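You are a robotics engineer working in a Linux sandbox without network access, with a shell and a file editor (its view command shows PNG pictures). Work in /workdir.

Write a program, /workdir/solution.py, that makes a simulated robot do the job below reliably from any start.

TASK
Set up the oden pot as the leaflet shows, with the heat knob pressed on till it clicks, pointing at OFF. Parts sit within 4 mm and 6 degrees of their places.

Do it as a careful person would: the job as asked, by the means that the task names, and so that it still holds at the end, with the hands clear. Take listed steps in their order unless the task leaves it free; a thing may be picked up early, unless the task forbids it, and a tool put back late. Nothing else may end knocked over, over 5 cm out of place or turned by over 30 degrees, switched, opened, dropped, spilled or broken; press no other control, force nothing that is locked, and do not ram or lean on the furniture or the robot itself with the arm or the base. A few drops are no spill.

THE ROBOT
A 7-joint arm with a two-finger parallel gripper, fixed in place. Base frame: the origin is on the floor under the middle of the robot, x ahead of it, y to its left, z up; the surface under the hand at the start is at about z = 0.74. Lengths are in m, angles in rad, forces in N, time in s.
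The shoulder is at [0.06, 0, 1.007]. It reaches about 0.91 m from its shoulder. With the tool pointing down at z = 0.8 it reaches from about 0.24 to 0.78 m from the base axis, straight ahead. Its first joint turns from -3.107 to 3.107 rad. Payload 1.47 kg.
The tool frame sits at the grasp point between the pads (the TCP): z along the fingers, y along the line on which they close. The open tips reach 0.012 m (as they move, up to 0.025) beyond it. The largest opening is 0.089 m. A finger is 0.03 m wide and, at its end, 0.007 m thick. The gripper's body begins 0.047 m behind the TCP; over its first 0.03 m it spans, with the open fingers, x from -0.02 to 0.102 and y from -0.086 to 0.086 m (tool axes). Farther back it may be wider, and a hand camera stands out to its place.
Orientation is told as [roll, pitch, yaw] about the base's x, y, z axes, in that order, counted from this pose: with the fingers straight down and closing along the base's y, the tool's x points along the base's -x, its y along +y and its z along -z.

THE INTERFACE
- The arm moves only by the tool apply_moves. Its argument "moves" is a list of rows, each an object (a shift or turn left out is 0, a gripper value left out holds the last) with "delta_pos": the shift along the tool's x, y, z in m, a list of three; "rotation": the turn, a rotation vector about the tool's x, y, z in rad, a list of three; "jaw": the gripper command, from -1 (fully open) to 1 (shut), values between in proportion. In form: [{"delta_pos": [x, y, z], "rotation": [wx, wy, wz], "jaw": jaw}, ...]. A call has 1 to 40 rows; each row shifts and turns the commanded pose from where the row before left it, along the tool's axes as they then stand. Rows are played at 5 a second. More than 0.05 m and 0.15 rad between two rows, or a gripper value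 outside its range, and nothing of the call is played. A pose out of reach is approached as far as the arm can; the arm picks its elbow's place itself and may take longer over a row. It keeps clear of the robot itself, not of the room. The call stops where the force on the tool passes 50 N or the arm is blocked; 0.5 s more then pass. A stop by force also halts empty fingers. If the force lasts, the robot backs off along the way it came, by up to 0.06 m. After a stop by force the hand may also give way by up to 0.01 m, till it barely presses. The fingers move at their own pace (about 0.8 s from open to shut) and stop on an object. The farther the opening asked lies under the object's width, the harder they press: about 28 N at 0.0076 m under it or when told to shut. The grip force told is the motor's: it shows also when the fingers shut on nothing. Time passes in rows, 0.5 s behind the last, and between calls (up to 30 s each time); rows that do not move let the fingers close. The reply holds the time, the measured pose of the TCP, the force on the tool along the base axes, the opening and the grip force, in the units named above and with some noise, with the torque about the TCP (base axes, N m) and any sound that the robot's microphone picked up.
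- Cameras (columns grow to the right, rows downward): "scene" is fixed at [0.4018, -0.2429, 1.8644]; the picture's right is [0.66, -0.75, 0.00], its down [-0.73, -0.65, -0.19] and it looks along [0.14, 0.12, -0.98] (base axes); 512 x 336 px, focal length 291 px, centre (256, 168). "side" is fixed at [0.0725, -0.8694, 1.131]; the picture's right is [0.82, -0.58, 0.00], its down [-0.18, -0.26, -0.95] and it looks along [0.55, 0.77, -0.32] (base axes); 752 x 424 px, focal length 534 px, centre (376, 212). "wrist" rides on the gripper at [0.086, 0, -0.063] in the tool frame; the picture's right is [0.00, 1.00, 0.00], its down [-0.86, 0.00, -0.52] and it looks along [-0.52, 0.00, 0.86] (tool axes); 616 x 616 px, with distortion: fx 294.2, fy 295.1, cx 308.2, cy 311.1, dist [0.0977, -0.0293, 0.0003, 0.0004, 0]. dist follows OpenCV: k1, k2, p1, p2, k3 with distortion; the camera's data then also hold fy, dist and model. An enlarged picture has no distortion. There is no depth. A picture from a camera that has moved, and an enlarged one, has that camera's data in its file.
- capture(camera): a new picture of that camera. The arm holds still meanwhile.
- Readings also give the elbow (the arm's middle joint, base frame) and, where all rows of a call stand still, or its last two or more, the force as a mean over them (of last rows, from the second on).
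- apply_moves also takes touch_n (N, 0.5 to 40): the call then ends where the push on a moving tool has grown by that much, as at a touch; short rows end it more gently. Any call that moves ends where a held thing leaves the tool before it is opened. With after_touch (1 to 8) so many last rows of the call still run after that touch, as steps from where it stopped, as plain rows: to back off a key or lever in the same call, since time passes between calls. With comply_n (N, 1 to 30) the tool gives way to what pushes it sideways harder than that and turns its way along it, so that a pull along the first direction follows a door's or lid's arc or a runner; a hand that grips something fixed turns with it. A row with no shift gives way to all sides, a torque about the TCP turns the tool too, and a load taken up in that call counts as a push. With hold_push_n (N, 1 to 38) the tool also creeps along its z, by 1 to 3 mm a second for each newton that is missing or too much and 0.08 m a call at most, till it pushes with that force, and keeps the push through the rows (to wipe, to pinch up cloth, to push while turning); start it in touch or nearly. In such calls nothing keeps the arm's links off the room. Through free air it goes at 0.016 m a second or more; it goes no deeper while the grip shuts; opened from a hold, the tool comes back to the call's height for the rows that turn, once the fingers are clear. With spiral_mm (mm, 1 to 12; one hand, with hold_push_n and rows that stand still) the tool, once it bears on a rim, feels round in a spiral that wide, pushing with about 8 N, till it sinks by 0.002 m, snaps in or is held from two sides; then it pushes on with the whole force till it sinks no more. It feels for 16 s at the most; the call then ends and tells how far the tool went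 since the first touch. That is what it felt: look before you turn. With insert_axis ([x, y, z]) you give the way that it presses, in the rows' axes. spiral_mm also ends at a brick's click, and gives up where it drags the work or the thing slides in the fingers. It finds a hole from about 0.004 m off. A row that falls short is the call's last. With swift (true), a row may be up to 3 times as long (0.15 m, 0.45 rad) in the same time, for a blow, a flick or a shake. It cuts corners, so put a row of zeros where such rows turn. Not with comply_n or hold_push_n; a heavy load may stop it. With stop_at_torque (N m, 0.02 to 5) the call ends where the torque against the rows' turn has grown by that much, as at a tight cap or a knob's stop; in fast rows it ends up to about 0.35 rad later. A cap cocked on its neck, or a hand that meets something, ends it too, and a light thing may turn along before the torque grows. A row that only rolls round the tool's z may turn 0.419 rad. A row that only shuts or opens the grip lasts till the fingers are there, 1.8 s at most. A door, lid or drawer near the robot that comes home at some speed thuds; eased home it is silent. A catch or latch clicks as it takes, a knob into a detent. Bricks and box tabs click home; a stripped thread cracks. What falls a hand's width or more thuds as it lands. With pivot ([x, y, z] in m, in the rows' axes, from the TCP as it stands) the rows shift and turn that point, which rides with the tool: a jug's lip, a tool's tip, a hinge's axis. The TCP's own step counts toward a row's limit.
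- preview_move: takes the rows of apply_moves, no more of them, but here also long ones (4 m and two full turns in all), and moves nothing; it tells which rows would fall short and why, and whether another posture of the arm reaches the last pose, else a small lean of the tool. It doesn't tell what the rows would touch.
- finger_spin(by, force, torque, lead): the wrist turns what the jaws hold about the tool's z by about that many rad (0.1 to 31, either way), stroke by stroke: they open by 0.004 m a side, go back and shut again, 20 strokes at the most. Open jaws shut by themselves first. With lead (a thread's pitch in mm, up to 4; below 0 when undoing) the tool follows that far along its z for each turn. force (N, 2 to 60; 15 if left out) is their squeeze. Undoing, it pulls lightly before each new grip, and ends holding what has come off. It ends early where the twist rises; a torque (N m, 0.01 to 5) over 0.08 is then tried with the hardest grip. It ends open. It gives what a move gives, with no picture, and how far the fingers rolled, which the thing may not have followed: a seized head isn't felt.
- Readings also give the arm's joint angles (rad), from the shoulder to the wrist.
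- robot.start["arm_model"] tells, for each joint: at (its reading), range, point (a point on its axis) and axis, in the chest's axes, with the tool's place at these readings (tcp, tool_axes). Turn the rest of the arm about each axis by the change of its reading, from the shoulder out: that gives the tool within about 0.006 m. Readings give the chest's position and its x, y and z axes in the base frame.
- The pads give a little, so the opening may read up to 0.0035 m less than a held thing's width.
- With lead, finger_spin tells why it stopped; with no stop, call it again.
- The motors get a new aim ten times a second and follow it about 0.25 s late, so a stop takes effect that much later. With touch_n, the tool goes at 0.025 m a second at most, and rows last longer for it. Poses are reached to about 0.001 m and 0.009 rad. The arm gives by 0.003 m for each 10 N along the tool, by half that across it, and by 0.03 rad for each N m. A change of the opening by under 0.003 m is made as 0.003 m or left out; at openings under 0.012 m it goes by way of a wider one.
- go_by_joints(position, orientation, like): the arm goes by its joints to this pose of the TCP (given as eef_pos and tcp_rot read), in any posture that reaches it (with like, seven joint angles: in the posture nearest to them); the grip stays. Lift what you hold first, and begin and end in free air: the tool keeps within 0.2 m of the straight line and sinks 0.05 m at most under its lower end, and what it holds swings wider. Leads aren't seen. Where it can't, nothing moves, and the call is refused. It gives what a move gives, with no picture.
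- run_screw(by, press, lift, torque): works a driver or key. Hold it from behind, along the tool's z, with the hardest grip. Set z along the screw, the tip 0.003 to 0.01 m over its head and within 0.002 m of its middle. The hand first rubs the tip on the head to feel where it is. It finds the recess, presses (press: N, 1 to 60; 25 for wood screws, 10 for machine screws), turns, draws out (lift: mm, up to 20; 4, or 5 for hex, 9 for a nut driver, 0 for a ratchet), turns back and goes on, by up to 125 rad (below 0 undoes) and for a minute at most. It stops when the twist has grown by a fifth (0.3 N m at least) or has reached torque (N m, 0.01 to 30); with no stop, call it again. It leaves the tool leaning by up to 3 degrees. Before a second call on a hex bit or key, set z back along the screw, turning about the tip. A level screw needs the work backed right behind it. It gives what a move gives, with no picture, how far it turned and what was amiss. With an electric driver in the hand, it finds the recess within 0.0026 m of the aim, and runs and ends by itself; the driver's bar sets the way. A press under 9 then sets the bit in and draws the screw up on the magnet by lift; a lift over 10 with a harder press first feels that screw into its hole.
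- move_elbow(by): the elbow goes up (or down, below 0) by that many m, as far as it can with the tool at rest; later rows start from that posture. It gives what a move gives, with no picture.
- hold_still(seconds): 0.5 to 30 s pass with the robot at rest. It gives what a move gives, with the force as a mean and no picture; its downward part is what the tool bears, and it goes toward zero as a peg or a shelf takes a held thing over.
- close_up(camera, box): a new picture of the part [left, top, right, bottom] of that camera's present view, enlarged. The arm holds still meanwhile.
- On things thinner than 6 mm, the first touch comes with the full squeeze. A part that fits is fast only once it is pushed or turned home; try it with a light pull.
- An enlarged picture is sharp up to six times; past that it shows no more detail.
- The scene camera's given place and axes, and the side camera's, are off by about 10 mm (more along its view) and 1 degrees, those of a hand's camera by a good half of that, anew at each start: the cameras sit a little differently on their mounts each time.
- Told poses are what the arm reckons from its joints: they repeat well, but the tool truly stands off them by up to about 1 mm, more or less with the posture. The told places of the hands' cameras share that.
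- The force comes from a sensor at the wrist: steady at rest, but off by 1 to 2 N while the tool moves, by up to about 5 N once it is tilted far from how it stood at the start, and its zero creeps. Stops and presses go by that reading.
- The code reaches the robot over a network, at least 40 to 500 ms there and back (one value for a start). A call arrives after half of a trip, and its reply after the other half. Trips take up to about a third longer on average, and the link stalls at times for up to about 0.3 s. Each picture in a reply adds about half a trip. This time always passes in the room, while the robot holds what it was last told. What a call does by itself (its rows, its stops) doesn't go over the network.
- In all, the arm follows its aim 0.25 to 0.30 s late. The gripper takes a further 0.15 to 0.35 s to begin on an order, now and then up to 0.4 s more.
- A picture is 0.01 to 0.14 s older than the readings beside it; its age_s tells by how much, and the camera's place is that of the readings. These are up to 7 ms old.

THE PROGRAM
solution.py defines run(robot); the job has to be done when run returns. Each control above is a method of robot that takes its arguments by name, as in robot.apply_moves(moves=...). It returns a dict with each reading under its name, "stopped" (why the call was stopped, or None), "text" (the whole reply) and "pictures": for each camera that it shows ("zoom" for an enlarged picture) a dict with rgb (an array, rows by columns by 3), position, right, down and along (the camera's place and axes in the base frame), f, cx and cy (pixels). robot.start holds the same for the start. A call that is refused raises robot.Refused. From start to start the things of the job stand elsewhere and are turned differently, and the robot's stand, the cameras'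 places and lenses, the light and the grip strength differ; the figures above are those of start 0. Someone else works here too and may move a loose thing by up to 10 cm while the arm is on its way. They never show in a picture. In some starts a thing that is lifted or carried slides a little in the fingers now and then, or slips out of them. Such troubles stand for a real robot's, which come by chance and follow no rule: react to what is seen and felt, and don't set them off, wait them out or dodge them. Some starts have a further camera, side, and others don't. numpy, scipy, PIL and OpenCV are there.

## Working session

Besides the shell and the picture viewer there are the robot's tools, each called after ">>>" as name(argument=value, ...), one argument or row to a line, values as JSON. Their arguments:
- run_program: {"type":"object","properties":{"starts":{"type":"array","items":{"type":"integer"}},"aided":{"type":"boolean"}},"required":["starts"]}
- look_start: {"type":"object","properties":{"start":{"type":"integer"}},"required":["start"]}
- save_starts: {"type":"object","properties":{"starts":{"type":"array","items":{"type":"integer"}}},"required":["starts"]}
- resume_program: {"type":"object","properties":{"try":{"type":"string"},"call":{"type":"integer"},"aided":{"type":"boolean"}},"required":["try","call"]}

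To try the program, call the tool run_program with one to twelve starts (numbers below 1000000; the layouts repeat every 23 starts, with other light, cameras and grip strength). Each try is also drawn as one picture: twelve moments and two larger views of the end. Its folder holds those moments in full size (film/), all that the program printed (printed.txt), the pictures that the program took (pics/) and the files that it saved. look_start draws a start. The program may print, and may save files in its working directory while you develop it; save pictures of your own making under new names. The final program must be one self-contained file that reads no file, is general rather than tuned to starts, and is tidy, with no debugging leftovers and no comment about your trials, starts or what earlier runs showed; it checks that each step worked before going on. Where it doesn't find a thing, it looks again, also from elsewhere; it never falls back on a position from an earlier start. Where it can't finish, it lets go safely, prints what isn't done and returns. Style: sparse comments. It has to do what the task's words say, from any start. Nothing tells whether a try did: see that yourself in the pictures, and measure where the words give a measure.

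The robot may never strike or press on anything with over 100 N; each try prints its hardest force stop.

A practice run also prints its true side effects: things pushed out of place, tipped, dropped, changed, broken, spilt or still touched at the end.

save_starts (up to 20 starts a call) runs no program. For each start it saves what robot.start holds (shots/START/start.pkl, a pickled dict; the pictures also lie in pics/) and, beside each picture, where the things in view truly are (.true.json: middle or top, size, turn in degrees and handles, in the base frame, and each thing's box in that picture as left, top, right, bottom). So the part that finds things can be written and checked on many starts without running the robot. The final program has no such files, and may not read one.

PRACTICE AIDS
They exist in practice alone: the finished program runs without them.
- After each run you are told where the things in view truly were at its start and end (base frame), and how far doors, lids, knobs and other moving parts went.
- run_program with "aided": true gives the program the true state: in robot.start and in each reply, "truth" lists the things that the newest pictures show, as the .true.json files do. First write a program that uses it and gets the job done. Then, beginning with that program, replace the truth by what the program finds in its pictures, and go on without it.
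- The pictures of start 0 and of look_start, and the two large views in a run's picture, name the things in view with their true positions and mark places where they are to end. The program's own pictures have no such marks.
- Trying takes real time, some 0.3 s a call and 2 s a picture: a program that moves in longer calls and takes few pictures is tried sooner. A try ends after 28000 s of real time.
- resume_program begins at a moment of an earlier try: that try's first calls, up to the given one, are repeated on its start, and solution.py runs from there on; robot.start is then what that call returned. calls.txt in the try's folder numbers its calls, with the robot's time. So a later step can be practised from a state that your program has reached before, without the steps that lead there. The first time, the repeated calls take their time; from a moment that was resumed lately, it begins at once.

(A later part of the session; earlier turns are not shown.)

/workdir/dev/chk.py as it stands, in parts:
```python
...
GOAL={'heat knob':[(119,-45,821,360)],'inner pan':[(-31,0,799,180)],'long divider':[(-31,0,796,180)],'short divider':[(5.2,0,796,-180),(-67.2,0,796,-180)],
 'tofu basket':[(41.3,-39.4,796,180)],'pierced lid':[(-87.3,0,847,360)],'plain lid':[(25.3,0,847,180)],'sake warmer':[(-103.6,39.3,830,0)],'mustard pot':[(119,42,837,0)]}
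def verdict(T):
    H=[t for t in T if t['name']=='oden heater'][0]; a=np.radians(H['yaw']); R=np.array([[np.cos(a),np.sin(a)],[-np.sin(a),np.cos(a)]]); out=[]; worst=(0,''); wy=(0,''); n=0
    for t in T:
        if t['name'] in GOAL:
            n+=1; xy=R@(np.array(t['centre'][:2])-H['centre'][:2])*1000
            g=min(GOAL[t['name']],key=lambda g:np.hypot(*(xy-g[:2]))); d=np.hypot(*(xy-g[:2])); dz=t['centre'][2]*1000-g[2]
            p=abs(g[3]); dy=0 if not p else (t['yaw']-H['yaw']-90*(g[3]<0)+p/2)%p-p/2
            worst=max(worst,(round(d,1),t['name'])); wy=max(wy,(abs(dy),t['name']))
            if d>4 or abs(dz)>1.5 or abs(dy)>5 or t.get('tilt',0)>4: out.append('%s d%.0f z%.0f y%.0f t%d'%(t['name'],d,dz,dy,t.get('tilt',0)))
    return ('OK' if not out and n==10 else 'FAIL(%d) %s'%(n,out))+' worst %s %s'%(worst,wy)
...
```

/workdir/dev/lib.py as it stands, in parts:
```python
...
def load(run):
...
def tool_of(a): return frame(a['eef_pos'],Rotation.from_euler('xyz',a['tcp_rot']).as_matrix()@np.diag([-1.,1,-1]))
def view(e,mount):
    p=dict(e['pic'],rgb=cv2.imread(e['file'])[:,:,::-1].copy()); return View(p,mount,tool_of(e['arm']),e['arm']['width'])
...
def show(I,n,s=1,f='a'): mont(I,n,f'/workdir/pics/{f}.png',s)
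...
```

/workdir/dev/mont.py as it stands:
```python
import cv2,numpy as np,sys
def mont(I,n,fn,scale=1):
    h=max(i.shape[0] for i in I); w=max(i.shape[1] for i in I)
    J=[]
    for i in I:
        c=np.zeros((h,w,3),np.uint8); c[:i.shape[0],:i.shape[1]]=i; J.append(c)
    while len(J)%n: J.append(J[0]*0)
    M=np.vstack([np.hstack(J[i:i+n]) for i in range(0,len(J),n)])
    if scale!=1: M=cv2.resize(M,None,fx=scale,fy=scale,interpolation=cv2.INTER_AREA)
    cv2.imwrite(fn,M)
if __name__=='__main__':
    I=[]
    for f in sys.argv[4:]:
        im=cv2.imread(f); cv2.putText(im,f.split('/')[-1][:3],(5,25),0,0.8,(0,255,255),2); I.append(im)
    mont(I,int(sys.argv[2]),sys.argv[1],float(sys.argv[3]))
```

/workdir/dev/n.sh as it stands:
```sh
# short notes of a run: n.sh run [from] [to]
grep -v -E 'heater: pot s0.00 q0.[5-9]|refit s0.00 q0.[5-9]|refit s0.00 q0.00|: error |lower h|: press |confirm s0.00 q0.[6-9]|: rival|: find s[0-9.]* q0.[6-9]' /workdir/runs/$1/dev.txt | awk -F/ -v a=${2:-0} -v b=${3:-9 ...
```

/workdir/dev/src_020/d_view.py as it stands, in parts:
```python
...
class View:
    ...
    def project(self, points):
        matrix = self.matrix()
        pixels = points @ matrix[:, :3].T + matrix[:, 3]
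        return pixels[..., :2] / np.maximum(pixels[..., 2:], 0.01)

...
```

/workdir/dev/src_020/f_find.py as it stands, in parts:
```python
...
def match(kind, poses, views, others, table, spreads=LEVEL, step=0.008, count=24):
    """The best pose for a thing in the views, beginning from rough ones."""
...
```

>>> run_program(
  starts=[230,231,232,233,234,235],
  aided=true,
)

```text
start 230: the program ran to its end; ended at 338 s after 196 calls; force stops 0; side effects: none; picture: runs/028_start230/film.png
truly, at the start (base frame, m): oden heater middle [0.483, -0.03, 0.781], turned 85.0 degrees; inner pan middle [0.429, 0.282, 0.775], turned -74.0 degrees; long divider middle [0.676, 0.324, 0.778], turned -77.0 degrees; short divider middle [0.606, 0.307, 0.778], turned -77.0 degrees; short divider middle [0.641, 0.316, 0.778], turned -77.0 degrees; tofu basket middle [0.606, -0.497, 0.768], turned -110.0 degrees; pierced lid middle [0.447, -0.307, 0.758], turned 62.0 degrees; plain lid middle [0.667, -0.28, 0.758], turned 180.0 degrees; sake warmer middle [0.726, 0.077, 0.802], turned 61.0 degrees; mustard pot middle [0.718, -0.478, 0.767], turned 167.0 degrees; heat knob middle [0.412, -0.455, 0.75], turned -60.0 degrees
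truly, at the end (base frame, m): oden heater middle [0.482, -0.03, 0.781], turned 84.0 degrees; inner pan middle [0.478, -0.061, 0.799], turned 85.0 degrees; long divider middle [0.676, 0.324, 0.778], turned -77.0 degrees; short divider middle [0.606, 0.307, 0.778], turned -77.0 degrees; short divider middle [0.641, 0.316, 0.778], turned -77.0 degrees; tofu basket middle [0.606, -0.497, 0.768], turned -110.0 degrees; pierced lid middle [0.447, -0.307, 0.758], turned 62.0 degrees; plain lid middle [0.667, -0.28, 0.758], turned 180.0 degrees; sake warmer middle [0.726, 0.077, 0.802], turned 61.0 degrees; mustard pot middle [0.718, -0.478, 0.767], turned 167.0 degrees; heat knob middle [0.539, 0.084, 0.821], turned 84.0 degrees; divider stand middle [0.639, 0.315, 0.752], turned -77.0 degrees
real 317 cpu 66 calls 196 MB 419; 52/17 heat knob: TROUBLE it slipped out of the fingers; not done (the hand cannot get at the long divider): long div

start 231: the program ran to its end; ended at 621 s after 377 calls; force stops 0; side effects: none; picture: runs/028_start231/film.png
truly, at the start (base frame, m): oden heater middle [0.477, -0.058, 0.781], turned -171.0 degrees; inner pan middle [0.448, 0.254, 0.775], turned 148.0 degrees; long divider middle [0.704, 0.202, 0.778], turned -95.0 degrees; short divider middle [0.632, 0.209, 0.778], turned -95.0 degrees; short divider middle [0.668, 0.206, 0.778], turned -95.0 degrees; tofu basket middle [0.405, -0.477, 0.768], turned -35.0 degrees; pierced lid middle [0.393, -0.318, 0.758], turned 11.0 degrees; plain lid middle [0.667, -0.342, 0.758], turned -21.0 degrees; sake warmer middle [0.695, -0.11, 0.802], turned 95.0 degrees; mustard pot middle [0.693, -0.572, 0.767], turned 155.0 degrees; heat knob middle [0.613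, -0.555, 0.75], turned 86.0 degrees
truly, at the end (base frame, m): oden heater middle [0.477, -0.058, 0.781], turned -171.0 degrees; inner pan middle [0.509, -0.055, 0.799], turned -171.0 degrees; long divider middle [0.51, -0.056, 0.796], turned -171.0 degrees; short divider middle [0.474, -0.062, 0.796], turned 99.0 degrees; short divider middle [0.545, -0.051, 0.796], turned 99.0 degrees; tofu basket middle [0.432, -0.027, 0.796], turned 9.0 degrees; pierced lid middle [0.566, -0.047, 0.847], turned -171.0 degrees; plain lid middle [0.454, -0.064, 0.847], turned 9.0 degrees; sake warmer middle [0.589, -0.084, 0.83], turned 94.0 degrees; mustard pot middle [0.365, -0.118, 0.837], turned 22.0 degrees; heat knob middle [0.353, -0.032, 0.821], turned -172.0 degrees
real 478 cpu 51 calls 377 MB 386

start 232: the program ran to its end; ended at 588 s after 409 calls; force stops 0; side effects: none; picture: runs/028_start232/film.png
truly, at the start (base frame, m): oden heater middle [0.376, -0.037, 0.781], turned 61.0 degrees; inner pan middle [0.422, 0.324, 0.775], turned 99.0 degrees; long divider middle [0.662, 0.095, 0.778], turned -71.0 degrees; short divider middle [0.594, 0.072, 0.778], turned -71.0 degrees; short divider middle [0.628, 0.083, 0.778], turned -71.0 degrees; tofu basket middle [0.528, -0.424, 0.768], turned -92.0 degrees; pierced lid middle [0.366, -0.348, 0.758], turned 123.0 degrees; plain lid middle [0.695, -0.354, 0.758], turned 155.0 degrees; sake warmer middle [0.602, -0.102, 0.802], turned 159.0 degrees; mustard pot middle [0.673, -0.193, 0.767], turned -170.0 degrees; heat knob middle [0.483, -0.516, 0.75], turned 48.0 degrees
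truly, at the end (base frame, m): oden heater middle [0.376, -0.037, 0.781], turned 61.0 degrees; inner pan middle [0.363, -0.064, 0.799], turned 61.0 degrees; long divider middle [0.364, -0.064, 0.796], turned -119.0 degrees; short divider middle [0.381, -0.033, 0.796], turned -29.0 degrees; short divider middle [0.347, -0.096, 0.796], turned -29.0 degrees; tofu basket middle [0.435, -0.019, 0.796], turned 61.0 degrees; pierced lid middle [0.336, -0.114, 0.847], turned 61.0 degrees; plain lid middle [0.389, -0.016, 0.847], turned -119.0 degrees; sake warmer middle [0.294, -0.109, 0.83], turned -88.0 degrees; mustard pot middle [0.397, 0.088, 0.837], turned -120.0 degrees; heat knob middle [0.472, 0.046, 0.821], turned 61.0 degrees; divider stand middle [0.626, 0.083, 0.752], turned -71.0 degrees
real 478 cpu 65 calls 409 MB 384; 139/38 long divider: TROUBLE it slipped out of the fingers

start 233: the program ran to its end; ended at 948 s after 613 calls; force stops 0; side effects: none; picture: runs/028_start233/film.png
truly, at the start (base frame, m): oden heater middle [0.483, 0.099, 0.781], turned -86.0 degrees; inner pan middle [0.434, 0.428, 0.775], turned 44.0 degrees; long divider middle [0.72, 0.26, 0.778], turned -63.0 degrees; short divider middle [0.656, 0.227, 0.778], turned -63.0 degrees; short divider middle [0.688, 0.243, 0.778], turned -63.0 degrees; tofu basket middle [0.74, -0.257, 0.768], turned 66.0 degrees; pierced lid middle [0.347, -0.185, 0.758], turned 177.0 degrees; plain lid middle [0.615, -0.183, 0.758], turned 170.0 degrees; sake warmer middle [0.701, -0.038, 0.802], turned 48.0 degrees; mustard pot middle [0.575, -0.425, 0.767], turned 108.0 degrees; heat knob middle [0.636, -0.329, 0.75], turned 22.0 degrees
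truly, at the end (base frame, m): oden heater middle [0.483, 0.099, 0.781], turned -85.0 degrees; inner pan middle [0.481, 0.129, 0.799], turned 94.0 degrees; long divider middle [0.482, 0.128, 0.796], turned 94.0 degrees; short divider middle [0.479, 0.164, 0.796], turned 4.0 degrees; short divider middle [0.484, 0.093, 0.796], turned -176.0 degrees; tofu basket middle [0.449, 0.055, 0.796], turned -86.0 degrees; pierced lid middle [0.478, 0.186, 0.847], turned -86.0 degrees; plain lid middle [0.486, 0.072, 0.847], turned -86.0 degrees; sake warmer middle [0.514, 0.205, 0.83], turned 83.0 degrees; mustard pot middle [0.534, -0.018, 0.837], turned 51.0 degrees; heat knob middle [0.447, -0.023, 0.821], turned -86.0 degrees; divider stand middle [0.686, 0.243, 0.752], turned -63.0 degrees
real 819 cpu 57 calls 613 MB 383; 375/52 short divider: TROUBLE it does not go in

start 234: the program ran to its end; ended at 962 s after 520 calls; force stops 0; side effects: none; picture: runs/028_start234/film.png
truly, at the start (base frame, m): oden heater middle [0.533, 0.009, 0.781], turned -92.0 degrees; inner pan middle [0.399, 0.315, 0.775], turned 106.0 degrees; long divider middle [0.716, 0.3, 0.778], turned -100.0 degrees; short divider middle [0.645, 0.312, 0.778], turned -100.0 degrees; short divider middle [0.68, 0.306, 0.778], turned -100.0 degrees; tofu basket middle [0.826, -0.387, 0.768], turned -174.0 degrees; pierced lid middle [0.351, -0.267, 0.758], turned 34.0 degrees; plain lid middle [0.738, -0.231, 0.758], turned -5.0 degrees; sake warmer middle [0.755, -0.018, 0.802], turned -65.0 degrees; mustard pot middle [0.476, -0.467, 0.767], turned -76.0 degrees; heat knob middle [0.448, -0.548, 0.75], turned -50.0 degrees
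truly, at the end (base frame, m): oden heater middle [0.533, 0.009, 0.781], turned -92.0 degrees; inner pan middle [0.535, 0.042, 0.799], turned 88.0 degrees; long divider middle [0.536, 0.042, 0.796], turned -92.0 degrees; short divider middle [0.537, 0.078, 0.796], turned 178.0 degrees; short divider middle [0.535, 0.006, 0.796], turned 178.0 degrees; tofu basket middle [0.496, -0.031, 0.796], turned 88.0 degrees; pierced lid middle [0.538, 0.098, 0.847], turned -93.0 degrees; plain lid middle [0.533, -0.014, 0.847], turned 88.0 degrees; sake warmer middle [0.578, 0.112, 0.83], turned -60.0 degrees; mustard pot middle [0.571, -0.112, 0.837], turned -115.0 degrees; heat knob middle [0.484, -0.109, 0.821], turned -91.0 degrees
real 695 cpu 78 calls 520 MB 386; 417/93 plain lid: TROUBLE it slipped out of the fingers

start 235: the program ran to its end; ended at 754 s after 492 calls; force stops 0; side effects: none; picture: runs/028_start235/film.png
truly, at the start (base frame, m): oden heater middle [0.545, -0.113, 0.781], turned -89.0 degrees; inner pan middle [0.398, 0.189, 0.775], turned -23.0 degrees; long divider middle [0.723, 0.219, 0.778], turned -60.0 degrees; short divider middle [0.661, 0.183, 0.778], turned -60.0 degrees; short divider middle [0.692, 0.201, 0.778], turned -60.0 degrees; tofu basket middle [0.652, -0.635, 0.768], turned 69.0 degrees; pierced lid middle [0.557, -0.378, 0.758], turned 11.0 degrees; plain lid middle [0.731, -0.297, 0.758], turned 1.0 degrees; sake warmer middle [0.723, -0.162, 0.802], turned 11.0 degrees; mustard pot middle [0.673, -0.528, 0.767], turned 118.0 degrees; heat knob middle [0.567, -0.509, 0.75], turned 17.0 degrees
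truly, at the end (base frame, m): oden heater middle [0.544, -0.113, 0.781], turned -89.0 degrees; inner pan middle [0.544, -0.083, 0.799], turned -89.0 degrees; long divider middle [0.544, -0.083, 0.796], turned -89.0 degrees; short divider middle [0.544, -0.12, 0.796], turned 1.0 degrees; short divider middle [0.543, -0.047, 0.796], turned 1.0 degrees; tofu basket middle [0.505, -0.155, 0.796], turned 92.0 degrees; pierced lid middle [0.543, -0.028, 0.847], turned -89.0 degrees; plain lid middle [0.546, -0.139, 0.847], turned -89.0 degrees; sake warmer middle [0.583, -0.011, 0.83], turned 17.0 degrees; mustard pot middle [0.587, -0.232, 0.837], turned 93.0 degrees; heat knob middle [0.5, -0.233, 0.821], turned -89.0 degrees; leaflet middle [0.918, -0.144, 0.873], turned -93.0 degrees
real 599 cpu 101 calls 492 MB 529; 271/69 tofu basket: TROUBLE it has been moved
```

```bash
cd /workdir/dev; sed -i "s/(round(d,1),t/(round(float(d),1),t/" chk.py; python chk.py 028; sh n.sh 028_start230 125 200
```

```text
028_start230 FAIL(10) ['long divider d432 z-18 y19 t4', 'short divider d354 z-18 y-71 t4', 'short divider d376 z-18 y-71 t4', 'tofu basket d510 z-28 y-14 t0', 'pierced lid d192 z-89 y-22 t0', 'plain lid d330 z-89 y-84 t0', 'sake warmer d359 z-28 y0 t0', 'mustard pot d629 z-70 y0 t0'] worst (629.4, 'mustard pot') (84.0, 'plain lid') snap maxF 22
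     37/14 long divider: find s0.51 q0.67 err [-74.8 28.4 -0.2] y0.3 t9/4 <<<
     37/14 short divider: find s0.57 q0.36 err [ 44.8 -20.3 -0.3] y-1.5 t2/4 <<<
      !! 52 apply_moves None stopped in row 5: the held thing left the tool; the commanded pose is now the measured one
     52/17 heat knob: TROUBLE it slipped out of the fingers
     63/20 heat knob: find fallen s3.27 q0.85 err [ 1.3 0.2 -0.4] y-1.0 t0/0
     143/34 inner pan: spiral [-2.8 -0.81 -0.35] t: 242.8 eef_pos: [0.5567, -0.0687, 0.8365] tcp_rot: [0.016, -0.003, 1.482] force: [-0.4, -2.1, 2.7] mean 
     157/39 long divider: measure s-0.05 q0.31 moved [-7.7 -9.7 -0.4] err [-76.3 20.1 -0.3] y0.6 t4/4 <<<
     170/45 long divider: measure free s0.76 q0.50 moved [ 6.8 -16. -0.3] err [-69.4 12. -0.8] y0.5 t12/4 <<<
     181/48 long divider: find fallen s0.72 q0.67 err [-11.1 330.5 -9.6] y23.4 t128/4 <<<
     194/54 long divider: measure free s1.17 q0.43 moved [18.6 41. 3.7] err [ 7.1 361.9 -12.5] y-24.4 t148/4 <<<
     not done (the hand cannot get at the long divider): long divider, short divider, short divider, tofu basket, pierced lid, plain lid, sake warmer, must
028_start231 FAIL(10) ['sake warmer d5 z0 y0 t0'] worst (4.9, 'sake warmer') (1.0, 'heat knob') snap maxF 26
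     328/82 mustard pot: fetch [ 0. 0. nan 15. 46. 66. 0. 0. 0.] [ 0.84 -0.74 0.78 0. -0.7 -0. ] -> [ 0.65 -0.72 0.78 -0.21 -0.67 -0.31]
028_start232 FAIL(10) ['tofu basket d5 z0 y0 t0'] worst (4.6, 'tofu basket') (0.0, 'tofu basket') snap maxF 29
      !! 139 apply_moves None stopped in row 5: the held thing left the tool; the commanded pose is now the measured one
     139/38 long divider: TROUBLE it slipped out of the fingers
     150/41 long divider: find fallen s1.31 q0.60 err [ 2.9 0.2 -2.2] y-0.1 t4/8
     278/71 pierced lid: fetch [ 0. 0. 1.57 17. 12. 35. 0. 0. 0. ] [ 0.46 -0.85 0.78 0. -0. -0.15] -> [ 0.48 -0.84 0.78 0. 0. -0.34]
028_start233 OK worst (2.7, 'short divider') (1.0, 'tofu basket') snap maxF 26
     143/40 short divider: fetch [ 0. 0. 1.57 49. 3. 18. 0. 1.45 0. ] [ 0.67 0.37 0.82 -0. 0.03 1.68] -> [0.63 0.66 0.81 0. 0. 1.3 ]
     176/48 short divider: measure free s1.51 q0.56 moved [ 11.8 -13.6 0.9] err [ 10.8 -15.8 2. ] y-0.4 t5/0 <<<
     180/49 short divider: confirm s0.00 q0.43 moved [-0.1 -0.5 0. ] err [ 10.7 -16.3 2. ] y-0.4 t5/0 <<<
     196/50 short divider: spiral [ 1.2 1.66 67.55] t: 330.0 eef_pos: [0.5288, 0.0977, 0.8899] tcp_rot: [-0.002, 0.01, -3.068] force: [0.0, 1.0, 4.9] mean 
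     223/50 short divider: spiral [-0.1 -1.3 67.25] t: 373.6 eef_pos: [0.5287, 0.0964, 0.8896] tcp_rot: [-0.004, 0.011, -3.049] force: [-1.6, 0.4, 5.8] mea
     259/51 short divider: spiral [ 1.2 -0.26 67.05] t: 427.3 eef_pos: [0.5289, 0.0959, 0.8894] tcp_rot: [-0.005, 0.009, -3.045] force: [0.1, 2.0, 4.9] mea
     286/51 short divider: spiral [-0.9 -1.1 66.55] t: 471.1 eef_pos: [0.528, 0.0948, 0.8889] tcp_rot: [0.002, 0.009, -3.058] force: [-2.3, -0.1, 6.9] mean
     322/52 short divider: spiral [ 0.39 0.67 66.35] t: 525.0 eef_pos: [0.5278, 0.0966, 0.8887] tcp_rot: [-0.009, 0.009, -3.06] force: [-1.1, 1.7, 4.9] mea
     349/52 short divider: spiral [ 0.4 -0.4 66.15] t: 568.3 eef_pos: [0.5282, 0.0962, 0.8885] tcp_rot: [0.0, 0.012, -3.055] force: [0.1, 1.1, 5.0] mean fo
     375/52 short divider: TROUBLE it does not go in
     399/59 short divider: measure free s1.22 q0.57 moved [-2.2 21.4 -6.1] err [ 2.6 3.8 -1.4] y-0.5 t6/0 <<<
     403/60 short divider: confirm s0.00 q0.81 moved [ 0.1 0. -0. ] err [ 2.7 3.8 -1.4] y-0.5 t6/0 <<<
     454/73 tofu basket: fetch [ 0. 0. 0. 8. 56. 84. 0.3 0.5 0. ] [ 0.73 -0.36 0.77 -0.01 -0.1 -0.06] -> [ 0.57 -0.66 0.77 0.03 -0.1 0.27]
028_start234 OK worst (3.8, 'tofu basket') (1.0, 'pierced lid') snap maxF 30
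     35/14 short divider: find s0.84 q0.66 err [ 5.3 15.2 -0.5] y0.2 t2/4 <<<
     41/16 mustard pot: gone
     54/19 mustard pot: find fallen s2.09 q0.87 err [-0.6 -0.1 0.5] y0.0 t0/0
     69/21 heat knob: hold s0.00 q0.74 moved [-0.4 -0. 1.3] err [-0.1 1.6 -1. ] y-4.1 t1/1 <<<
     146/40 long divider: fetch [82. 0. 1.57 30. 3. 18. 0. 0.5 0. ] [0.68 0.33 0.8 0. 0. 1.07] -> [0.52 0.51 0.79 0. 0. 1.45]
     198/51 short divider: push [-0. -0.02 -0. ] from [ 0.75 0.58 0.79 -0.02 -0.2 0.82] False
     294/67 tofu basket: fetch [ 0. 0. 1.57 36. 4. 22. 0. 0. 0. ] [ 0.84 -0.48 0.8 0.49 -0.75 0.58] -> [ 0.65 -0.61 0.8 0.52 -0.74 0.61]
     330/75 tofu basket: measure free s2.98 q0.71 moved [-0.2 1. -1.1] err [0.1 0.7 0.5] y-0.5 t0/0
     384/84 pierced lid: spiral [ 1.2 0.54 -1.17] t: 712.6 eef_pos: [0.5383, 0.1, 0.8699] tcp_rot: [0.016, -0.005, 1.513] force: [-4.1, -1.6, 5.3] mean for
      !! 417 apply_moves None stopped in row 30: the held thing left the tool; the commanded pose is now the measured one
     417/93 plain lid: TROUBLE it slipped out of the fingers
     428/96 plain lid: find s0.39 q0.33 err [ 358.8 -139.3 -97. ] y-50.5 t0/5 <<<
     428/96 plain lid: find fallen s3.26 q0.92 err [-0.7 -0.2 -0.1] y-0.2 t5/5
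     440/102 plain lid: measure free s4.05 q0.93 moved [ 0.1 -0.1 0. ] err [-0.7 -0.3 -0.1] y-0.1 t5/5
028_start235 OK worst (2.7, 'sake warmer') (1.0, 'tofu basket') snap maxF 27
     34/14 short divider: find s0.38 q0.52 err [ 17.7 -13.8 0.5] y0.2 t13/4 <<<
     34/14 short divider: find s0.49 q0.53 err [16. -9.4 -2.6] y0.2 t13/4 <<<
     34/14 heat knob: find s1.80 q0.72 err [ 0.2 -2.6 -0.4] y-4.7 t0/0 <<<
      !! 87 apply_moves None stopped in row 5: it sank and bears again, or is held from two sides; the commanded pose is now the measured one
     87/26 heat knob: spiral [ 0.12 0.89 -0.72] t: 147.2 eef_pos: [0.5005, -0.2326, 0.8405] tcp_rot: [-0.005, 0.014, 0.494] force: [-0.2, 0.2, 2.6] mean fo
     157/41 short divider: gone
     167/44 short divider: find fallen s1.28 q0.52 err [ 0.6 0.7 -1.6] y0.3 t3/4
     167/44 tofu basket: gone
     167/44 mustard pot: gone
     167/44 tofu basket: find s0.27 q0.57 err [206.5 535.1 0.5] y0.4 t0/0 <<<
     167/44 tofu basket: find fallen s0.44 q0.60 err [237. 663.1 144.1] y56.6 t58/0 <<<
     167/44 mustard pot: find s0.16 q0.43 err [179.1 221.7 0.5] y0.0 t0/0 <<<
     167/44 mustard pot: find fallen s0.54 q0.49 err [155.6 467.7 63.3] y0.0 t137/0 <<<
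     262/66 tofu basket: find fallen s2.32 q0.65 err [-0.1 -1.3 0.5] y-0.1 t0/0
     267/68 tofu basket: fetch [ 0. 0. 0. 8. 56. 84. 0.3 0.5 0. ] [ 0.86 -0.82 0.77 0.12 -0.79 0.15] -> [ 0.65 -0.97 0.77 0.43 -0.67 0.57]
     271/69 tofu basket: TROUBLE it has been moved
     276/71 tofu basket: fetch [ 0. 0. 0. 8. 56. 84. 0.3 0.5 0. ] [ 0.86 -0.82 0.77 0.12 -0.79 0.15] -> [ 0.65 -0.97 0.77 0.43 -0.67 0.57]
     422/107 mustard pot: measure free s0.01 q0.40 moved [-4.2 -0.3 12.4] err [148.5 460.4 77.2] y-0.0 t132/0 <<<
     432/110 mustard pot: find s0.00 q0.28 err [185.8 281.7 0.5] y-0.0 t0/0 <<<
     432/110 mustard pot: find fallen s0.89 q0.58 err [167.7 294.7 32.5] y-0.0 t76/0 <<<
     444/116 mustard pot: measure free s0.68 q0.33 moved [ -2.6 -12.7 3.1] err [165.5 282.3 34. ] y-0.0 t80/0 <<<
     461/120 mustard pot: find fallen s1.35 q0.58 err [-1.1 -2.5 0.5] y-0.0 t0/0
142/34 inner pan: lowered h 42.8
143/34 inner pan: spiral [-2.8 -0.81 -0.35] t: 242.8 eef_pos: [0.5567, -0.0687, 0.8365] tcp_rot: [0.016, -0.003, 1.482] force: [-0.4, -2.1, 2.7] mean force: [-0.17, 
146/34 inner pan: lowered h -0.2
153/37 inner pan: check free 0.85 q0.86 moved [ 2.3 0.5 -1.1] err [1.3 0.6 0. ] y-0.2 t0/0
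157/39 long divider: measure s-0.05 q0.31 moved [-7.7 -9.7 -0.4] err [-76.3 20.1 -0.3] y0.6 t4/4 <<<
170/45 long divider: measure free s0.76 q0.50 moved [ 6.8 -16. -0.3] err [-69.4 12. -0.8] y0.5 t12/4 <<<
181/48 long divider: find fallen s0.72 q0.67 err [-11.1 330.5 -9.6] y23.4 t128/4 <<<
194/54 long divider: measure free s1.17 q0.43 moved [18.6 41. 3.7] err [ 7.1 361.9 -12.5] y-24.4 t148/4 <<<
```

```bash
cd /workdir/dev; for r in 230 233 234 235; do grep "divider" ../runs/028_start$r/dev.txt | head -7 | sed -E 's/ +/ /g' | cut -c1-150; echo; done; python - <<'EOF'
from lib import *
I=[]
for r in (230,233,234,235):
    P=load('028_start%d'%r); e=[x for x in P if 'world' in x and x['world'][2][1] is not None][0]
    for x in P[:2]:
        v=view(x,e['mount']); img=v.rgb[:,:,::-1].copy(); u=v.project(e['world'][2][1][:3,3][None])[0].astype(int).clip(70,545)
        img=cv2.resize(img[u[1]-70:u[1]+70,u[0]-70:u[0]+70],None,fx=2.6,fy=2.6,interpolation=cv2.INTER_CUBIC)
        I.append(img)
os.remove('/workdir/pics/a.png'); show(I,4,1)
EOF
```

```text
37/14 divider stand: find s2.48 q0.86
37/14 long divider: find s0.51 q0.67 err [-74.8 28.4 -0.2] y0.3 t9/4 <<<
37/14 short divider: find s0.75 q0.49 err [ 0.5 0.2 -0.1] y0.8 t4/4
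37/14 short divider: find s0.57 q0.36 err [ 44.8 -20.3 -0.3] y-1.5 t2/4 <<<
157/39 long divider: measure s-0.05 q0.31 moved [-7.7 -9.7 -0.4] err [-76.3 20.1 -0.3] y0.6 t4/4 <<<
170/45 long divider: measure free s0.76 q0.50 moved [ 6.8 -16. -0.3] err [-69.4 12. -0.8] y0.5 t12/4 <<<
181/48 long divider: find s0.16 q0.64 err [ 3.1 1.2 -0.7] y0.4 t3/4

36/14 divider stand: find s2.51 q0.89 err [ 1.1 -0.9 0. ] y0.1 t0/0
36/14 long divider: find s0.82 q0.52 err [ 1. -0.8 -0. ] y0.2 t4/4
36/14 short divider: find s0.72 q0.49 err [ 0.8 -0.2 -0. ] y0.2 t4/4
36/14 short divider: find s0.58 q0.59 err [ 5.7 2.5 -0.2] y0.3 t8/4
112/33 long divider: measure s1.41 q0.64 moved [-0.2 0.1 0.1] err [ 0.9 -0.7 0. ] y0.2 t4/4
112/33 long divider: final [ 0. 0. 1.57 30. 3. 18. 0. 0. 0. ] [ 0.71 0.37 0.8 0. 0. -1.47] -> [0.44 0.3 0.82 0. 0. 1.36]
116/34 long divider: confirm s0.00 q0.55 moved [-0.1 -0. 0. ] err [ 0.8 -0.7 0.1] y0.2 t4/4

35/14 divider stand: find s2.52 q0.91 err [-0.5 0.9 -0. ] y0.1 t0/0
35/14 long divider: find s0.86 q0.48 err [-0.9 1.5 -0.1] y0.2 t4/4
35/14 short divider: find s0.84 q0.66 err [ 5.3 15.2 -0.5] y0.2 t2/4 <<<
35/14 short divider: find s0.51 q0.73 err [-0.8 1.6 -0.2] y0.4 t3/4
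146/40 long divider: measure s1.57 q0.68 moved [-1.1 0. 0.1] err [-1.7 1.5 -0. ] y0.2 t4/4
146/40 long divider: fetch [82. 0. 1.57 30. 3. 18. 0. 0.5 0. ] [0.68 0.33 0.8 0. 0. 1.07] -> [0.52 0.51 0.79 0. 0. 1.45]
150/41 long divider: confirm s0.00 q0.72 moved [-0.6 -0.5 0. ] err [-2.3 1. -0. ] y0.8 t4/4

34/14 divider stand: find s2.28 q0.61 err [-1.8 -1.3 -0. ] y-0.1 t0/0
34/14 long divider: find s0.56 q0.40 err [-0.4 -1. -0.1] y0.1 t4/4
34/14 short divider: find s0.38 q0.52 err [ 17.7 -13.8 0.5] y0.2 t13/4 <<<
34/14 short divider: find s0.49 q0.53 err [16. -9.4 -2.6] y0.2 t13/4 <<<
48/18 short divider: find s-0.03 q0.62 err [ 0.1 -1.2 -0.5] y-0.3 t3/4
62/22 short divider: find s0.79 q0.50 err [-0.2 -0. -0.2] y0.3 t3/4
157/41 long divider: measure s1.39 q0.54 moved [-0.1 0.7 -0. ] err [-0.5 -0.4 -0.1] y0.3 t4/4
```

View /workdir/pics/a.png

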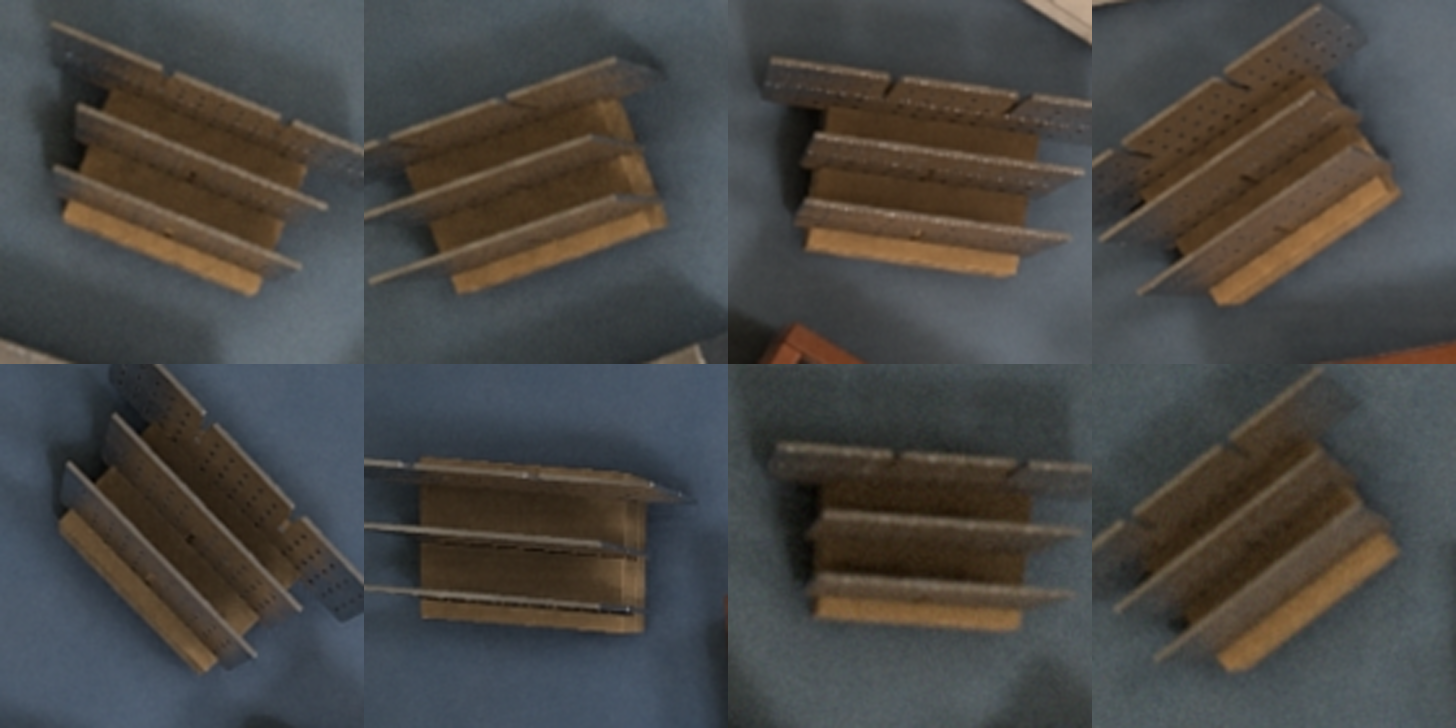

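```bash
cd /workdir/dev; cat > st.py <<'EOF'
import re,glob,sys,collections,numpy as np
D=collections.defaultdict(list)
for f in sorted(sum([glob.glob('/workdir/runs/%s*/dev.txt'%a) for a in sys.argv[1:]],[])):
    for l in open(f):
        m=re.match(r'(\d+)/\d+ ([a-z ]+): (find fallen|find|measure free|measure) s(-?[\d.]+) q([\d.]+).* err \[([^\]]*)\]',l)
        if m:
            e=np.abs(np.array(m[6].split(),float)).max(); k=m[3]; name=m[2]
            if name in('leaflet','oden heater'): continue
            g='div' if 'divider' in name and 'stand' not in name else 'oth'
            D[k,g].append((float(m[4]),float(m[5]),e,name.split()[0][:4]+f.split('/')[-2].replace('_start','/')[1:]+':'+m[1]))
for k,v in sorted(D.items()):
    lim=8 if 'find' in k[0] else 3.5
    T=sorted([x for x in v if x[2]<lim],key=lambda x:x[0]); F=sorted([x for x in v if x[2]>=lim],key=lambda x:-x[0])
    print(k,len(T),len(F),'median true s%.2f q%.2f'%tuple(np.median([x[:2] for x in T],0)))
    print('   low true ',' '.join('%.2f/%.2f(%s)'%(x[0],x[1],x[3]) for x in T[:7]))
    print('   lowq true',' '.join('%.2f/%.2f(%s)'%(x[0],x[1],x[3]) for x in sorted(T,key=lambda x:x[1])[:4]))
    print('   high false',' '.join('%.2f/%.2f/%d(%s)'%x for x in F[:9]))
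EOF
python st.py 015 016 017 018 019 02
```

```text
('find', 'div') 102 26 median true s0.92 q0.56
   low true  -0.48/0.45(shor20/18:356) -0.21/0.20(long20/16:61) -0.03/0.62(shor28/235:48) 0.14/0.41(long28/232:34) 0.16/0.64(long28/230:181) 0.34/0.67(shor28/232:34) 0.44/0.47(shor16/5:39)
   lowq true -0.21/0.20(long20/16:61) 0.66/0.30(shor16/5:39) 0.67/0.33(long16/5:39) 0.68/0.36(shor15/5:37)
   high false 0.91/0.86/20(shor20/17:35) 0.84/0.66/15(shor28/234:35) 0.81/0.44/18(long20/18:167) 0.57/0.36/44(shor28/230:37) 0.51/0.67/74(long28/230:37) 0.49/0.53/16(shor28/235:34) 0.40/0.39/232(shor18/12:531) 0.38/0.52/17(shor28/235:34) 0.36/0.37/15(shor19/14:280)
('find', 'oth') 257 26 median true s2.01 q0.79
   low true  0.19/0.45(tofu20/18:650) 0.57/0.74(must17/11:35) 0.59/0.59(sake17/11:35) 0.69/0.69(tofu17/6:265) 0.81/0.73(tofu16/5:39) 0.86/0.64(tofu28/235:34) 0.87/0.73(tofu15/5:37)
   lowq true 1.58/0.44(inne15/5:37) 0.19/0.45(tofu20/18:650) 1.58/0.45(inne16/5:39) 1.52/0.47(inne28/235:34)
   high false 1.26/0.45/14(heat20/17:61) 1.20/0.85/444(tofu17/6:36) 1.17/0.72/288(pier20/18:736) 1.01/0.38/10(tofu19/15:333) 0.66/0.59/27(sake20/18:906) 0.65/0.00/474(heat15/6:86) 0.43/0.00/472(heat15/6:99) 0.39/0.33/358(plai28/234:428) 0.35/0.00/424(heat15/6:73)
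('find fallen', 'div') 30 3 median true s2.38 q0.80
   low true  0.98/0.80(long20/18:167) 1.10/0.84(long20/16:161) 1.28/0.52(shor28/235:167) 1.31/0.60(long28/232:150) 1.80/0.71(shor20/19:297) 1.88/0.88(shor20/18:356) 2.01/0.77(shor19/15:209)
   lowq true 1.28/0.52(shor28/235:167) 2.37/0.57(long19/15:157) 1.31/0.60(long28/232:150) 2.27/0.61(long19/14:141)
   high false 0.99/0.55/120(shor20/18:193) 0.82/0.27/80(long20/16:61) 0.72/0.67/330(long28/230:181)
('find fallen', 'oth') 27 11 median true s2.33 q0.84
   low true  1.35/0.58(must28/235:461) 1.39/0.65(tofu20/18:650) 1.41/0.70(sake26/19:57) 1.42/0.73(heat18/12:63) 1.47/0.71(sake27/19:61) 1.63/0.74(sake24/19:58) 1.64/0.83(sake19/15:531)
   lowq true 1.35/0.58(must28/235:461) 1.39/0.65(tofu20/18:650) 2.32/0.65(tofu28/235:262) 1.79/0.69(tofu19/14:400)
   high false 0.89/0.58/294(must28/235:432) 0.67/0.42/94(sake20/18:877) 0.54/0.49/467(must28/235:167) 0.47/0.52/31(sake20/18:906) 0.44/0.60/663(tofu28/235:167) 0.35/0.56/925(sake19/14:597) 0.31/0.58/466(tofu17/6:265) 0.29/0.50/958(sake19/14:609) 0.20/0.34/737(sake19/14:560)
('measure', 'div') 85 2 median true s1.61 q0.76
   low true  1.06/0.92(shor19/15:188) 1.08/0.67(shor15/5:299) 1.15/0.81(shor15/3:170) 1.19/0.81(shor18/3:397) 1.21/0.84(shor15/9:180) 1.24/0.85(shor17/12:173) 1.25/0.92(shor28/231:147)
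   lowq true 1.60/0.53(long15/5:184) 1.39/0.54(long28/235:157) 1.55/0.54(shor16/5:86) 1.69/0.54(long16/5:57)
   high false 1.52/0.88/3(shor20/18:432) -0.05/0.31/76(long28/230:157)
('measure', 'oth') 190 4 median true s2.60 q0.90
   low true  0.50/0.94(sake19/15:505) 1.03/0.83(must15/5:553) 1.09/0.39(must16/3:127) 1.10/0.92(sake19/14:536) 1.19/0.50(must15/10:410) 1.20/0.93(sake17/6:366) 1.22/0.90(must16/10:148)
   lowq true 1.09/0.39(must16/3:127) 1.19/0.50(must15/10:410) 2.43/0.63(tofu15/5:383) 2.34/0.69(tofu15/9:262)
   high false 0.35/0.25/27(sake20/18:910) 0.23/0.00/430(tofu17/6:242) -0.45/0.18/29(must15/5:538) -1.10/0.00/91(must15/5:499)
('measure free', 'div') 112 9 median true s2.48 q0.66
   low true  1.60/0.82(long20/18:216) 1.92/0.59(shor27/19:154) 1.93/0.71(shor17/11:220) 1.95/0.82(long20/18:182) 2.02/0.65(shor23/19:26) 2.04/0.65(shor20/19:312) 2.04/0.65(shor24/19:25)
   lowq true 2.33/0.51(shor20/18:547) 2.25/0.52(shor27/19:126) 2.19/0.55(long20/16:612) 2.22/0.56(long20/16:345)
   high false 1.51/0.56/15(shor28/233:176) 1.22/0.57/3(shor28/233:399) 1.17/0.43/361(long28/230:194) 0.76/0.50/69(long28/230:170) 0.20/0.38/32(long20/18:250) 0.07/0.19/74(shor26/19:45) 0.03/0.20/75(shor27/19:49) -0.00/0.20/73(shor24/19:47) -0.61/0.16/24(shor20/18:484)
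('measure free', 'oth') 27 4 median true s2.64 q0.75
   low true  1.28/0.60(tofu19/14:416) 1.40/0.58(must19/15:626) 1.65/0.80(sake19/15:543) 1.87/0.58(sake17/6:403) 1.93/0.71(must17/12:605) 2.02/0.78(heat18/12:196) 2.04/0.75(tofu20/18:666)
   lowq true 2.07/0.55(sake17/6:416) 1.40/0.58(must19/15:626) 1.87/0.58(sake17/6:403) 1.28/0.60(tofu19/14:416)
   high false 0.71/0.46/102(sake20/18:889) 0.68/0.33/282(must28/235:444) 0.12/0.57/461(tofu17/6:255) 0.01/0.40/460(must28/235:422)
```

```bash
cd /workdir/dev; cat > er.py <<'EOF'
import pickle,glob,sys,numpy as np
from chk import GOAL
np.set_printoptions(precision=1,suppress=True,linewidth=200)
names=['heat knob','inner pan','long divider','tofu basket','pierced lid','plain lid','sake warmer','mustard pot']
print(' '*12,*['%-12s'%n[:11] for n in names]); A=[]
for d in sorted(sum([glob.glob('/workdir/runs/%s*'%a) for a in sys.argv[1:]],[])):
    L=pickle.load(open(d+'/log.pkl','rb')); T={t['name']:t for t in L[-1].get('truth',[])}
    if not all(n in T for n in names) or T['mustard pot']['centre'][2]<.83: continue
    H=T['oden heater']; W=[e for e in L if 'world' in e][-1]['world']; a=np.radians(H['yaw']); b=np.arctan2(W[0][1][1,0],W[0][1][0,0]); a=b
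    R=np.array([[np.cos(a),np.sin(a)],[-np.sin(a),np.cos(a)]]); row=[];bel=[]
    for n in names:
        row.append(R@(np.array(T[n]['centre'][:2])-H['centre'][:2])*1000-GOAL[n][0][:2])
        p=[p for m,p in W if m==n][0]; bel.append(R@(p[:2,3]-W[0][1][:2,3])*1000-GOAL[n][0][:2])
    A.append([row,bel]); print(d.split('/')[-1].replace('_start','/').ljust(8),'true',*['%5.1f %4.1f  '%tuple(r) for r in row]); print(' '*8,'bel ',*['%5.1f %4.1f  '%tuple(r) for r in bel])
A=np.array(A); print('mean true',A[:,0].mean(0).ravel()); print('mean diff',(A[:,1]-A[:,0]).mean(0).ravel()); print('sd diff',(A[:,1]-A[:,0]).std(0).ravel())
EOF
python er.py 015 017 028
```

```text
             heat knob    inner pan    long divide  tofu basket  pierced lid  plain lid    sake warmer  mustard pot 
015/10   true   0.0  0.3     0.0  1.5     0.1  2.5    -1.0  2.4     0.3  2.1    -1.2  1.9    -0.5  3.7    -0.9  0.4  
         bel   -0.1 -0.4    -0.5  1.1    -0.4  1.7    -0.4  1.9    -0.2  2.0    -1.1  1.3    -1.3  2.3    -0.5 -0.5  
015/2    true  -0.2  0.5     0.1  0.2    -0.8 -0.2    -0.0 -0.7    -0.4 -0.0    -1.1 -0.5     0.2 -0.0     0.8 -0.6  
         bel   -0.7  0.4    -0.6  0.1    -1.4  0.7    -0.8 -0.2    -0.7  0.6    -1.2 -0.2     0.1  0.8     1.1  0.5  
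015/3    true   1.0 -0.0     1.9  0.2     1.9 -0.8     1.9  0.1     2.1  0.3     2.7 -1.1     3.2 -0.7    -0.5  0.3  
         bel   -0.1  0.0     2.2 -0.5     0.5 -0.8     2.1  0.1     1.9 -0.6     2.2 -1.0     2.0 -0.9    -0.9  0.3  
015/5    true   0.4 -0.6     1.0 -2.6     1.0 -2.6     2.1 -3.2     2.3 -2.8     1.7 -2.4     3.1 -3.9     1.6  0.4  
         bel   -0.3 -0.2    -0.0 -1.7     1.3 -0.1     1.2 -0.5     1.3 -2.8     0.7 -2.3     1.5 -3.1     0.9  0.1  
015/9    true  -1.0  0.4     0.6  0.9    -0.5  1.8    -0.7  0.5     0.3  1.4    -0.1  0.4    -0.0  3.2    -0.6  0.3  
         bel   -0.1  0.6     0.2  1.5    -1.0  0.5    -0.6  1.5     0.1  2.2    -0.3  1.1    -0.2  4.1    -0.4  0.9  
017/11   true   0.2 -0.2    -1.4  0.3    -1.6 -0.7    -3.1  0.6    -2.0 -0.4    -2.0  0.2    -0.3  0.3     0.5 -0.0  
         bel    0.1  0.1    -1.4  0.5    -1.9  0.2    -1.7  0.2    -2.2 -0.1    -2.0 -0.2    -0.9  0.3     1.2 -0.6  
017/12   true   0.2 -0.5     1.0 -0.3     1.8 -0.9     1.3 -0.6     1.7 -1.6    -0.9 -0.6     1.3 -1.2     0.6 -0.9  
         bel    0.2  0.2    -0.8  0.3     0.4  1.6     0.4  0.6    -0.5 -0.3    -0.4  0.2     0.2  0.9     0.1  0.2  
017/13   true  -0.5  0.7    -0.0  1.0    -0.1  2.0     1.9  2.7     0.2  0.2    -0.4  2.8    -0.7  0.4     0.7  0.8  
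         bel    0.3  0.3     0.3  0.8     1.0  0.9     1.6  1.3     0.6 -0.0     0.5  1.7    -1.0 -0.0     1.0 -0.1  
017/6    true   0.1  1.5    -0.6  0.7    -0.6  0.7     1.4  3.1     0.3 -1.7    -2.1  0.9    -1.1 -2.5     0.5  0.8  
         bel   -0.1 -0.1    -0.4  0.1     0.2  0.5     0.8  1.3    -0.2 -0.8    -2.0  0.6    -1.2 -0.8    -0.1  0.2  
028/231  true  -0.1  1.2    -1.1  1.7    -1.9  2.8    -1.3  2.2    -2.4  2.1    -1.7  2.6    -3.4  2.8     0.6  1.0  
         bel    0.1  0.4    -1.3  2.6    -1.6  2.7    -1.8  2.0    -2.4  1.7    -2.0  2.2    -4.1  1.7     0.7  0.5  
028/232  true  -0.2  0.3     1.1 -1.5     1.5 -2.4     2.7 -3.8     0.5 -1.6    -0.6 -1.4     1.2 -1.7     0.8 -0.7  
         bel   -0.2 -0.0     1.7 -1.2     1.6 -1.7     1.4 -3.1     0.3 -1.0    -0.5 -0.9     0.6 -0.5     0.8 -0.1  
028/233  true   0.0  0.1     0.9  0.2     2.0  1.1     0.1  2.2     0.2  1.4     1.8  1.0     0.2 -0.5     1.5  0.2  
         bel    0.2  0.1     0.6  0.6     0.9  1.2    -0.2  1.7    -0.6  1.1     1.1  0.6    -0.4 -0.5     0.8  0.1  
028/234  true   0.6  0.1    -2.0  0.9    -2.1  1.9    -0.0  3.8    -1.8  1.9    -2.3  0.8    -0.9  2.1     0.6  0.2  
         bel    0.2  0.3    -1.7 -0.1    -0.1 -1.8     0.4  2.8    -1.7  1.0    -2.8  0.2    -1.2  0.9     0.4  0.2  
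028/235  true   0.4 -0.5     1.0  0.4     1.0  0.4     0.2 -0.1     2.3  0.1     0.7  1.7     2.1  1.0     0.5 -0.5  
         bel    0.1 -0.1     1.6 -0.1    -0.2  1.0     0.4 -0.7     1.5 -0.2     0.6  1.3     1.0  0.2     0.4 -1.0  
mean true [ 0.1  0.2  0.2  0.3  0.1  0.4  0.4  0.7  0.3  0.1 -0.4  0.4  0.3  0.2  0.5  0.1]
mean diff [-0.1 -0.1 -0.2  0.  -0.2  0.1 -0.2 -0.  -0.5  0.1 -0.1 -0.1 -0.6  0.2 -0.1 -0.1]
sd diff [0.5 0.6 0.6 0.6 0.9 1.5 0.7 1.1 0.6 0.7 0.5 0.5 0.5 1.1 0.4 0.7]
```

View /workdir/start0/pics/000_scene.png

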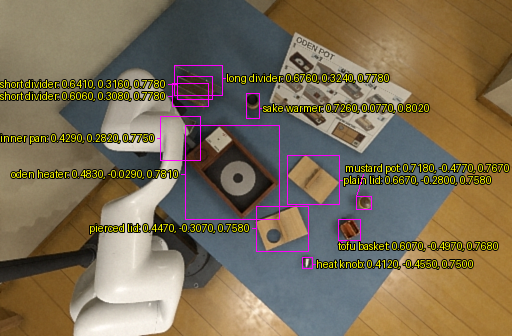

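```bash
cd /workdir/dev; cat > er2.py <<'EOF'
from lib import *
np.set_printoptions(precision=1)
from chk import GOAL
D={}
for d in sorted(sum([glob.glob('/workdir/runs/%s*'%a) for a in sys.argv[1:]],[])):
    L=pickle.load(open(d+'/log.pkl','rb')); low=None
    for i,e in enumerate(L):
        for n in e.get('notes',[]):
            if n[0].startswith('lowered'): low=(n[1],[x for x in L[:i+1] if 'eef_pos' in x][-1]); sp=any('spiral' in m[0] for x in L[i-8:i+1] for m in x.get('notes',[]))
            if n[0].startswith('error') and low and low[0]==n[1]:
                m=np.array(n[0].split('[')[1].split(']')[0].split(),float); w=n[2][:3,:3]@m; T=tool_of(low[1])
                if np.abs(m).max()<9: D.setdefault(n[1],[]).append('%4.1f,%4.1f%s'%(*(T[:3,:3].T@w)[:2],'s' if sp else ''))
                low=None
for k,v in D.items(): print(k,' | '.join(v))
EOF
python er2.py 015 017 028
```

```text
heat knob -0.2, 0.0 |  1.0, 0.1 |  0.9,-0.7 |  0.8,-0.2 |  0.4,-0.4 |  0.5,-0.1 | -0.1,-0.5 |  0.9, 0.2 |  0.9, 0.1 |  0.5,-0.3s
inner pan  1.1,-0.1s | -0.1,-0.9 |  0.5, 0.9 |  0.2, 0.7 |  0.4, 1.4s |  0.6, 1.1 |  0.9, 1.3 | -0.6, 0.9 |  0.1,-0.4 |  0.7,-0.6
long divider  0.8, 0.2 |  0.4,-0.7 | -0.6,-0.1 |  0.0,-0.6 |  0.6, 0.4 | -0.3,-0.1 | -0.2, 0.3 |  0.2,-0.9 | -0.8,-0.4
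short divider  0.7,-1.0 | -1.4, 0.4s | -0.2,-0.1 | -0.5,-0.3 |  0.4, 0.2 | -0.3,-0.1 |  0.3, 0.3 | -0.4,-0.7 |  0.6,-0.4 | -0.2,-0.2 |  0.2, 0.2 |  0.3,-0.0 | -0.9, 0.3 | -0.1, 0.4 |  0.7,-0.7 | -2.9,-0.4 | -0.8, 0.8 | -1.8,-0.1
tofu basket  1.1, 0.8 |  1.2,-1.0 |  0.9, 0.1 |  0.9,-0.4 | -0.1,-0.6 |  0.4, 1.3 |  0.6, 1.3 |  0.6, 0.2 | -0.5, 1.1
pierced lid -2.4, 1.9s |  0.6,-1.0 | -0.1, 1.6 | -0.5,-0.2 |  0.6, 0.7 |  1.1, 0.4 |  0.3, 0.4 |  0.9, 0.2 |  0.3,-0.8s |  0.9, 0.1
plain lid  0.7,-0.2 | -0.4,-0.2 |  0.3,-0.3 | -1.5, 0.1 |  0.6, 0.7 | -2.1,-0.1 | -0.6, 0.3 |  1.1, 0.2 | -1.0,-0.9
sake warmer -0.7, 0.4 | -0.2,-1.1 |  0.1,-1.2 | -3.4, 2.2 | -0.8,-0.1 |  1.4,-0.4 |  0.4,-0.1 | -1.4,-0.8 | -0.3,-0.3 |  0.4,-0.4
mustard pot -1.3,-0.4s |  0.0,-0.2 |  0.9, 0.3 | -0.1,-0.2 |  0.8,-0.3 |  0.8,-0.1 |  0.8,-0.0 |  0.4,-0.1 |  0.3, 1.0
```

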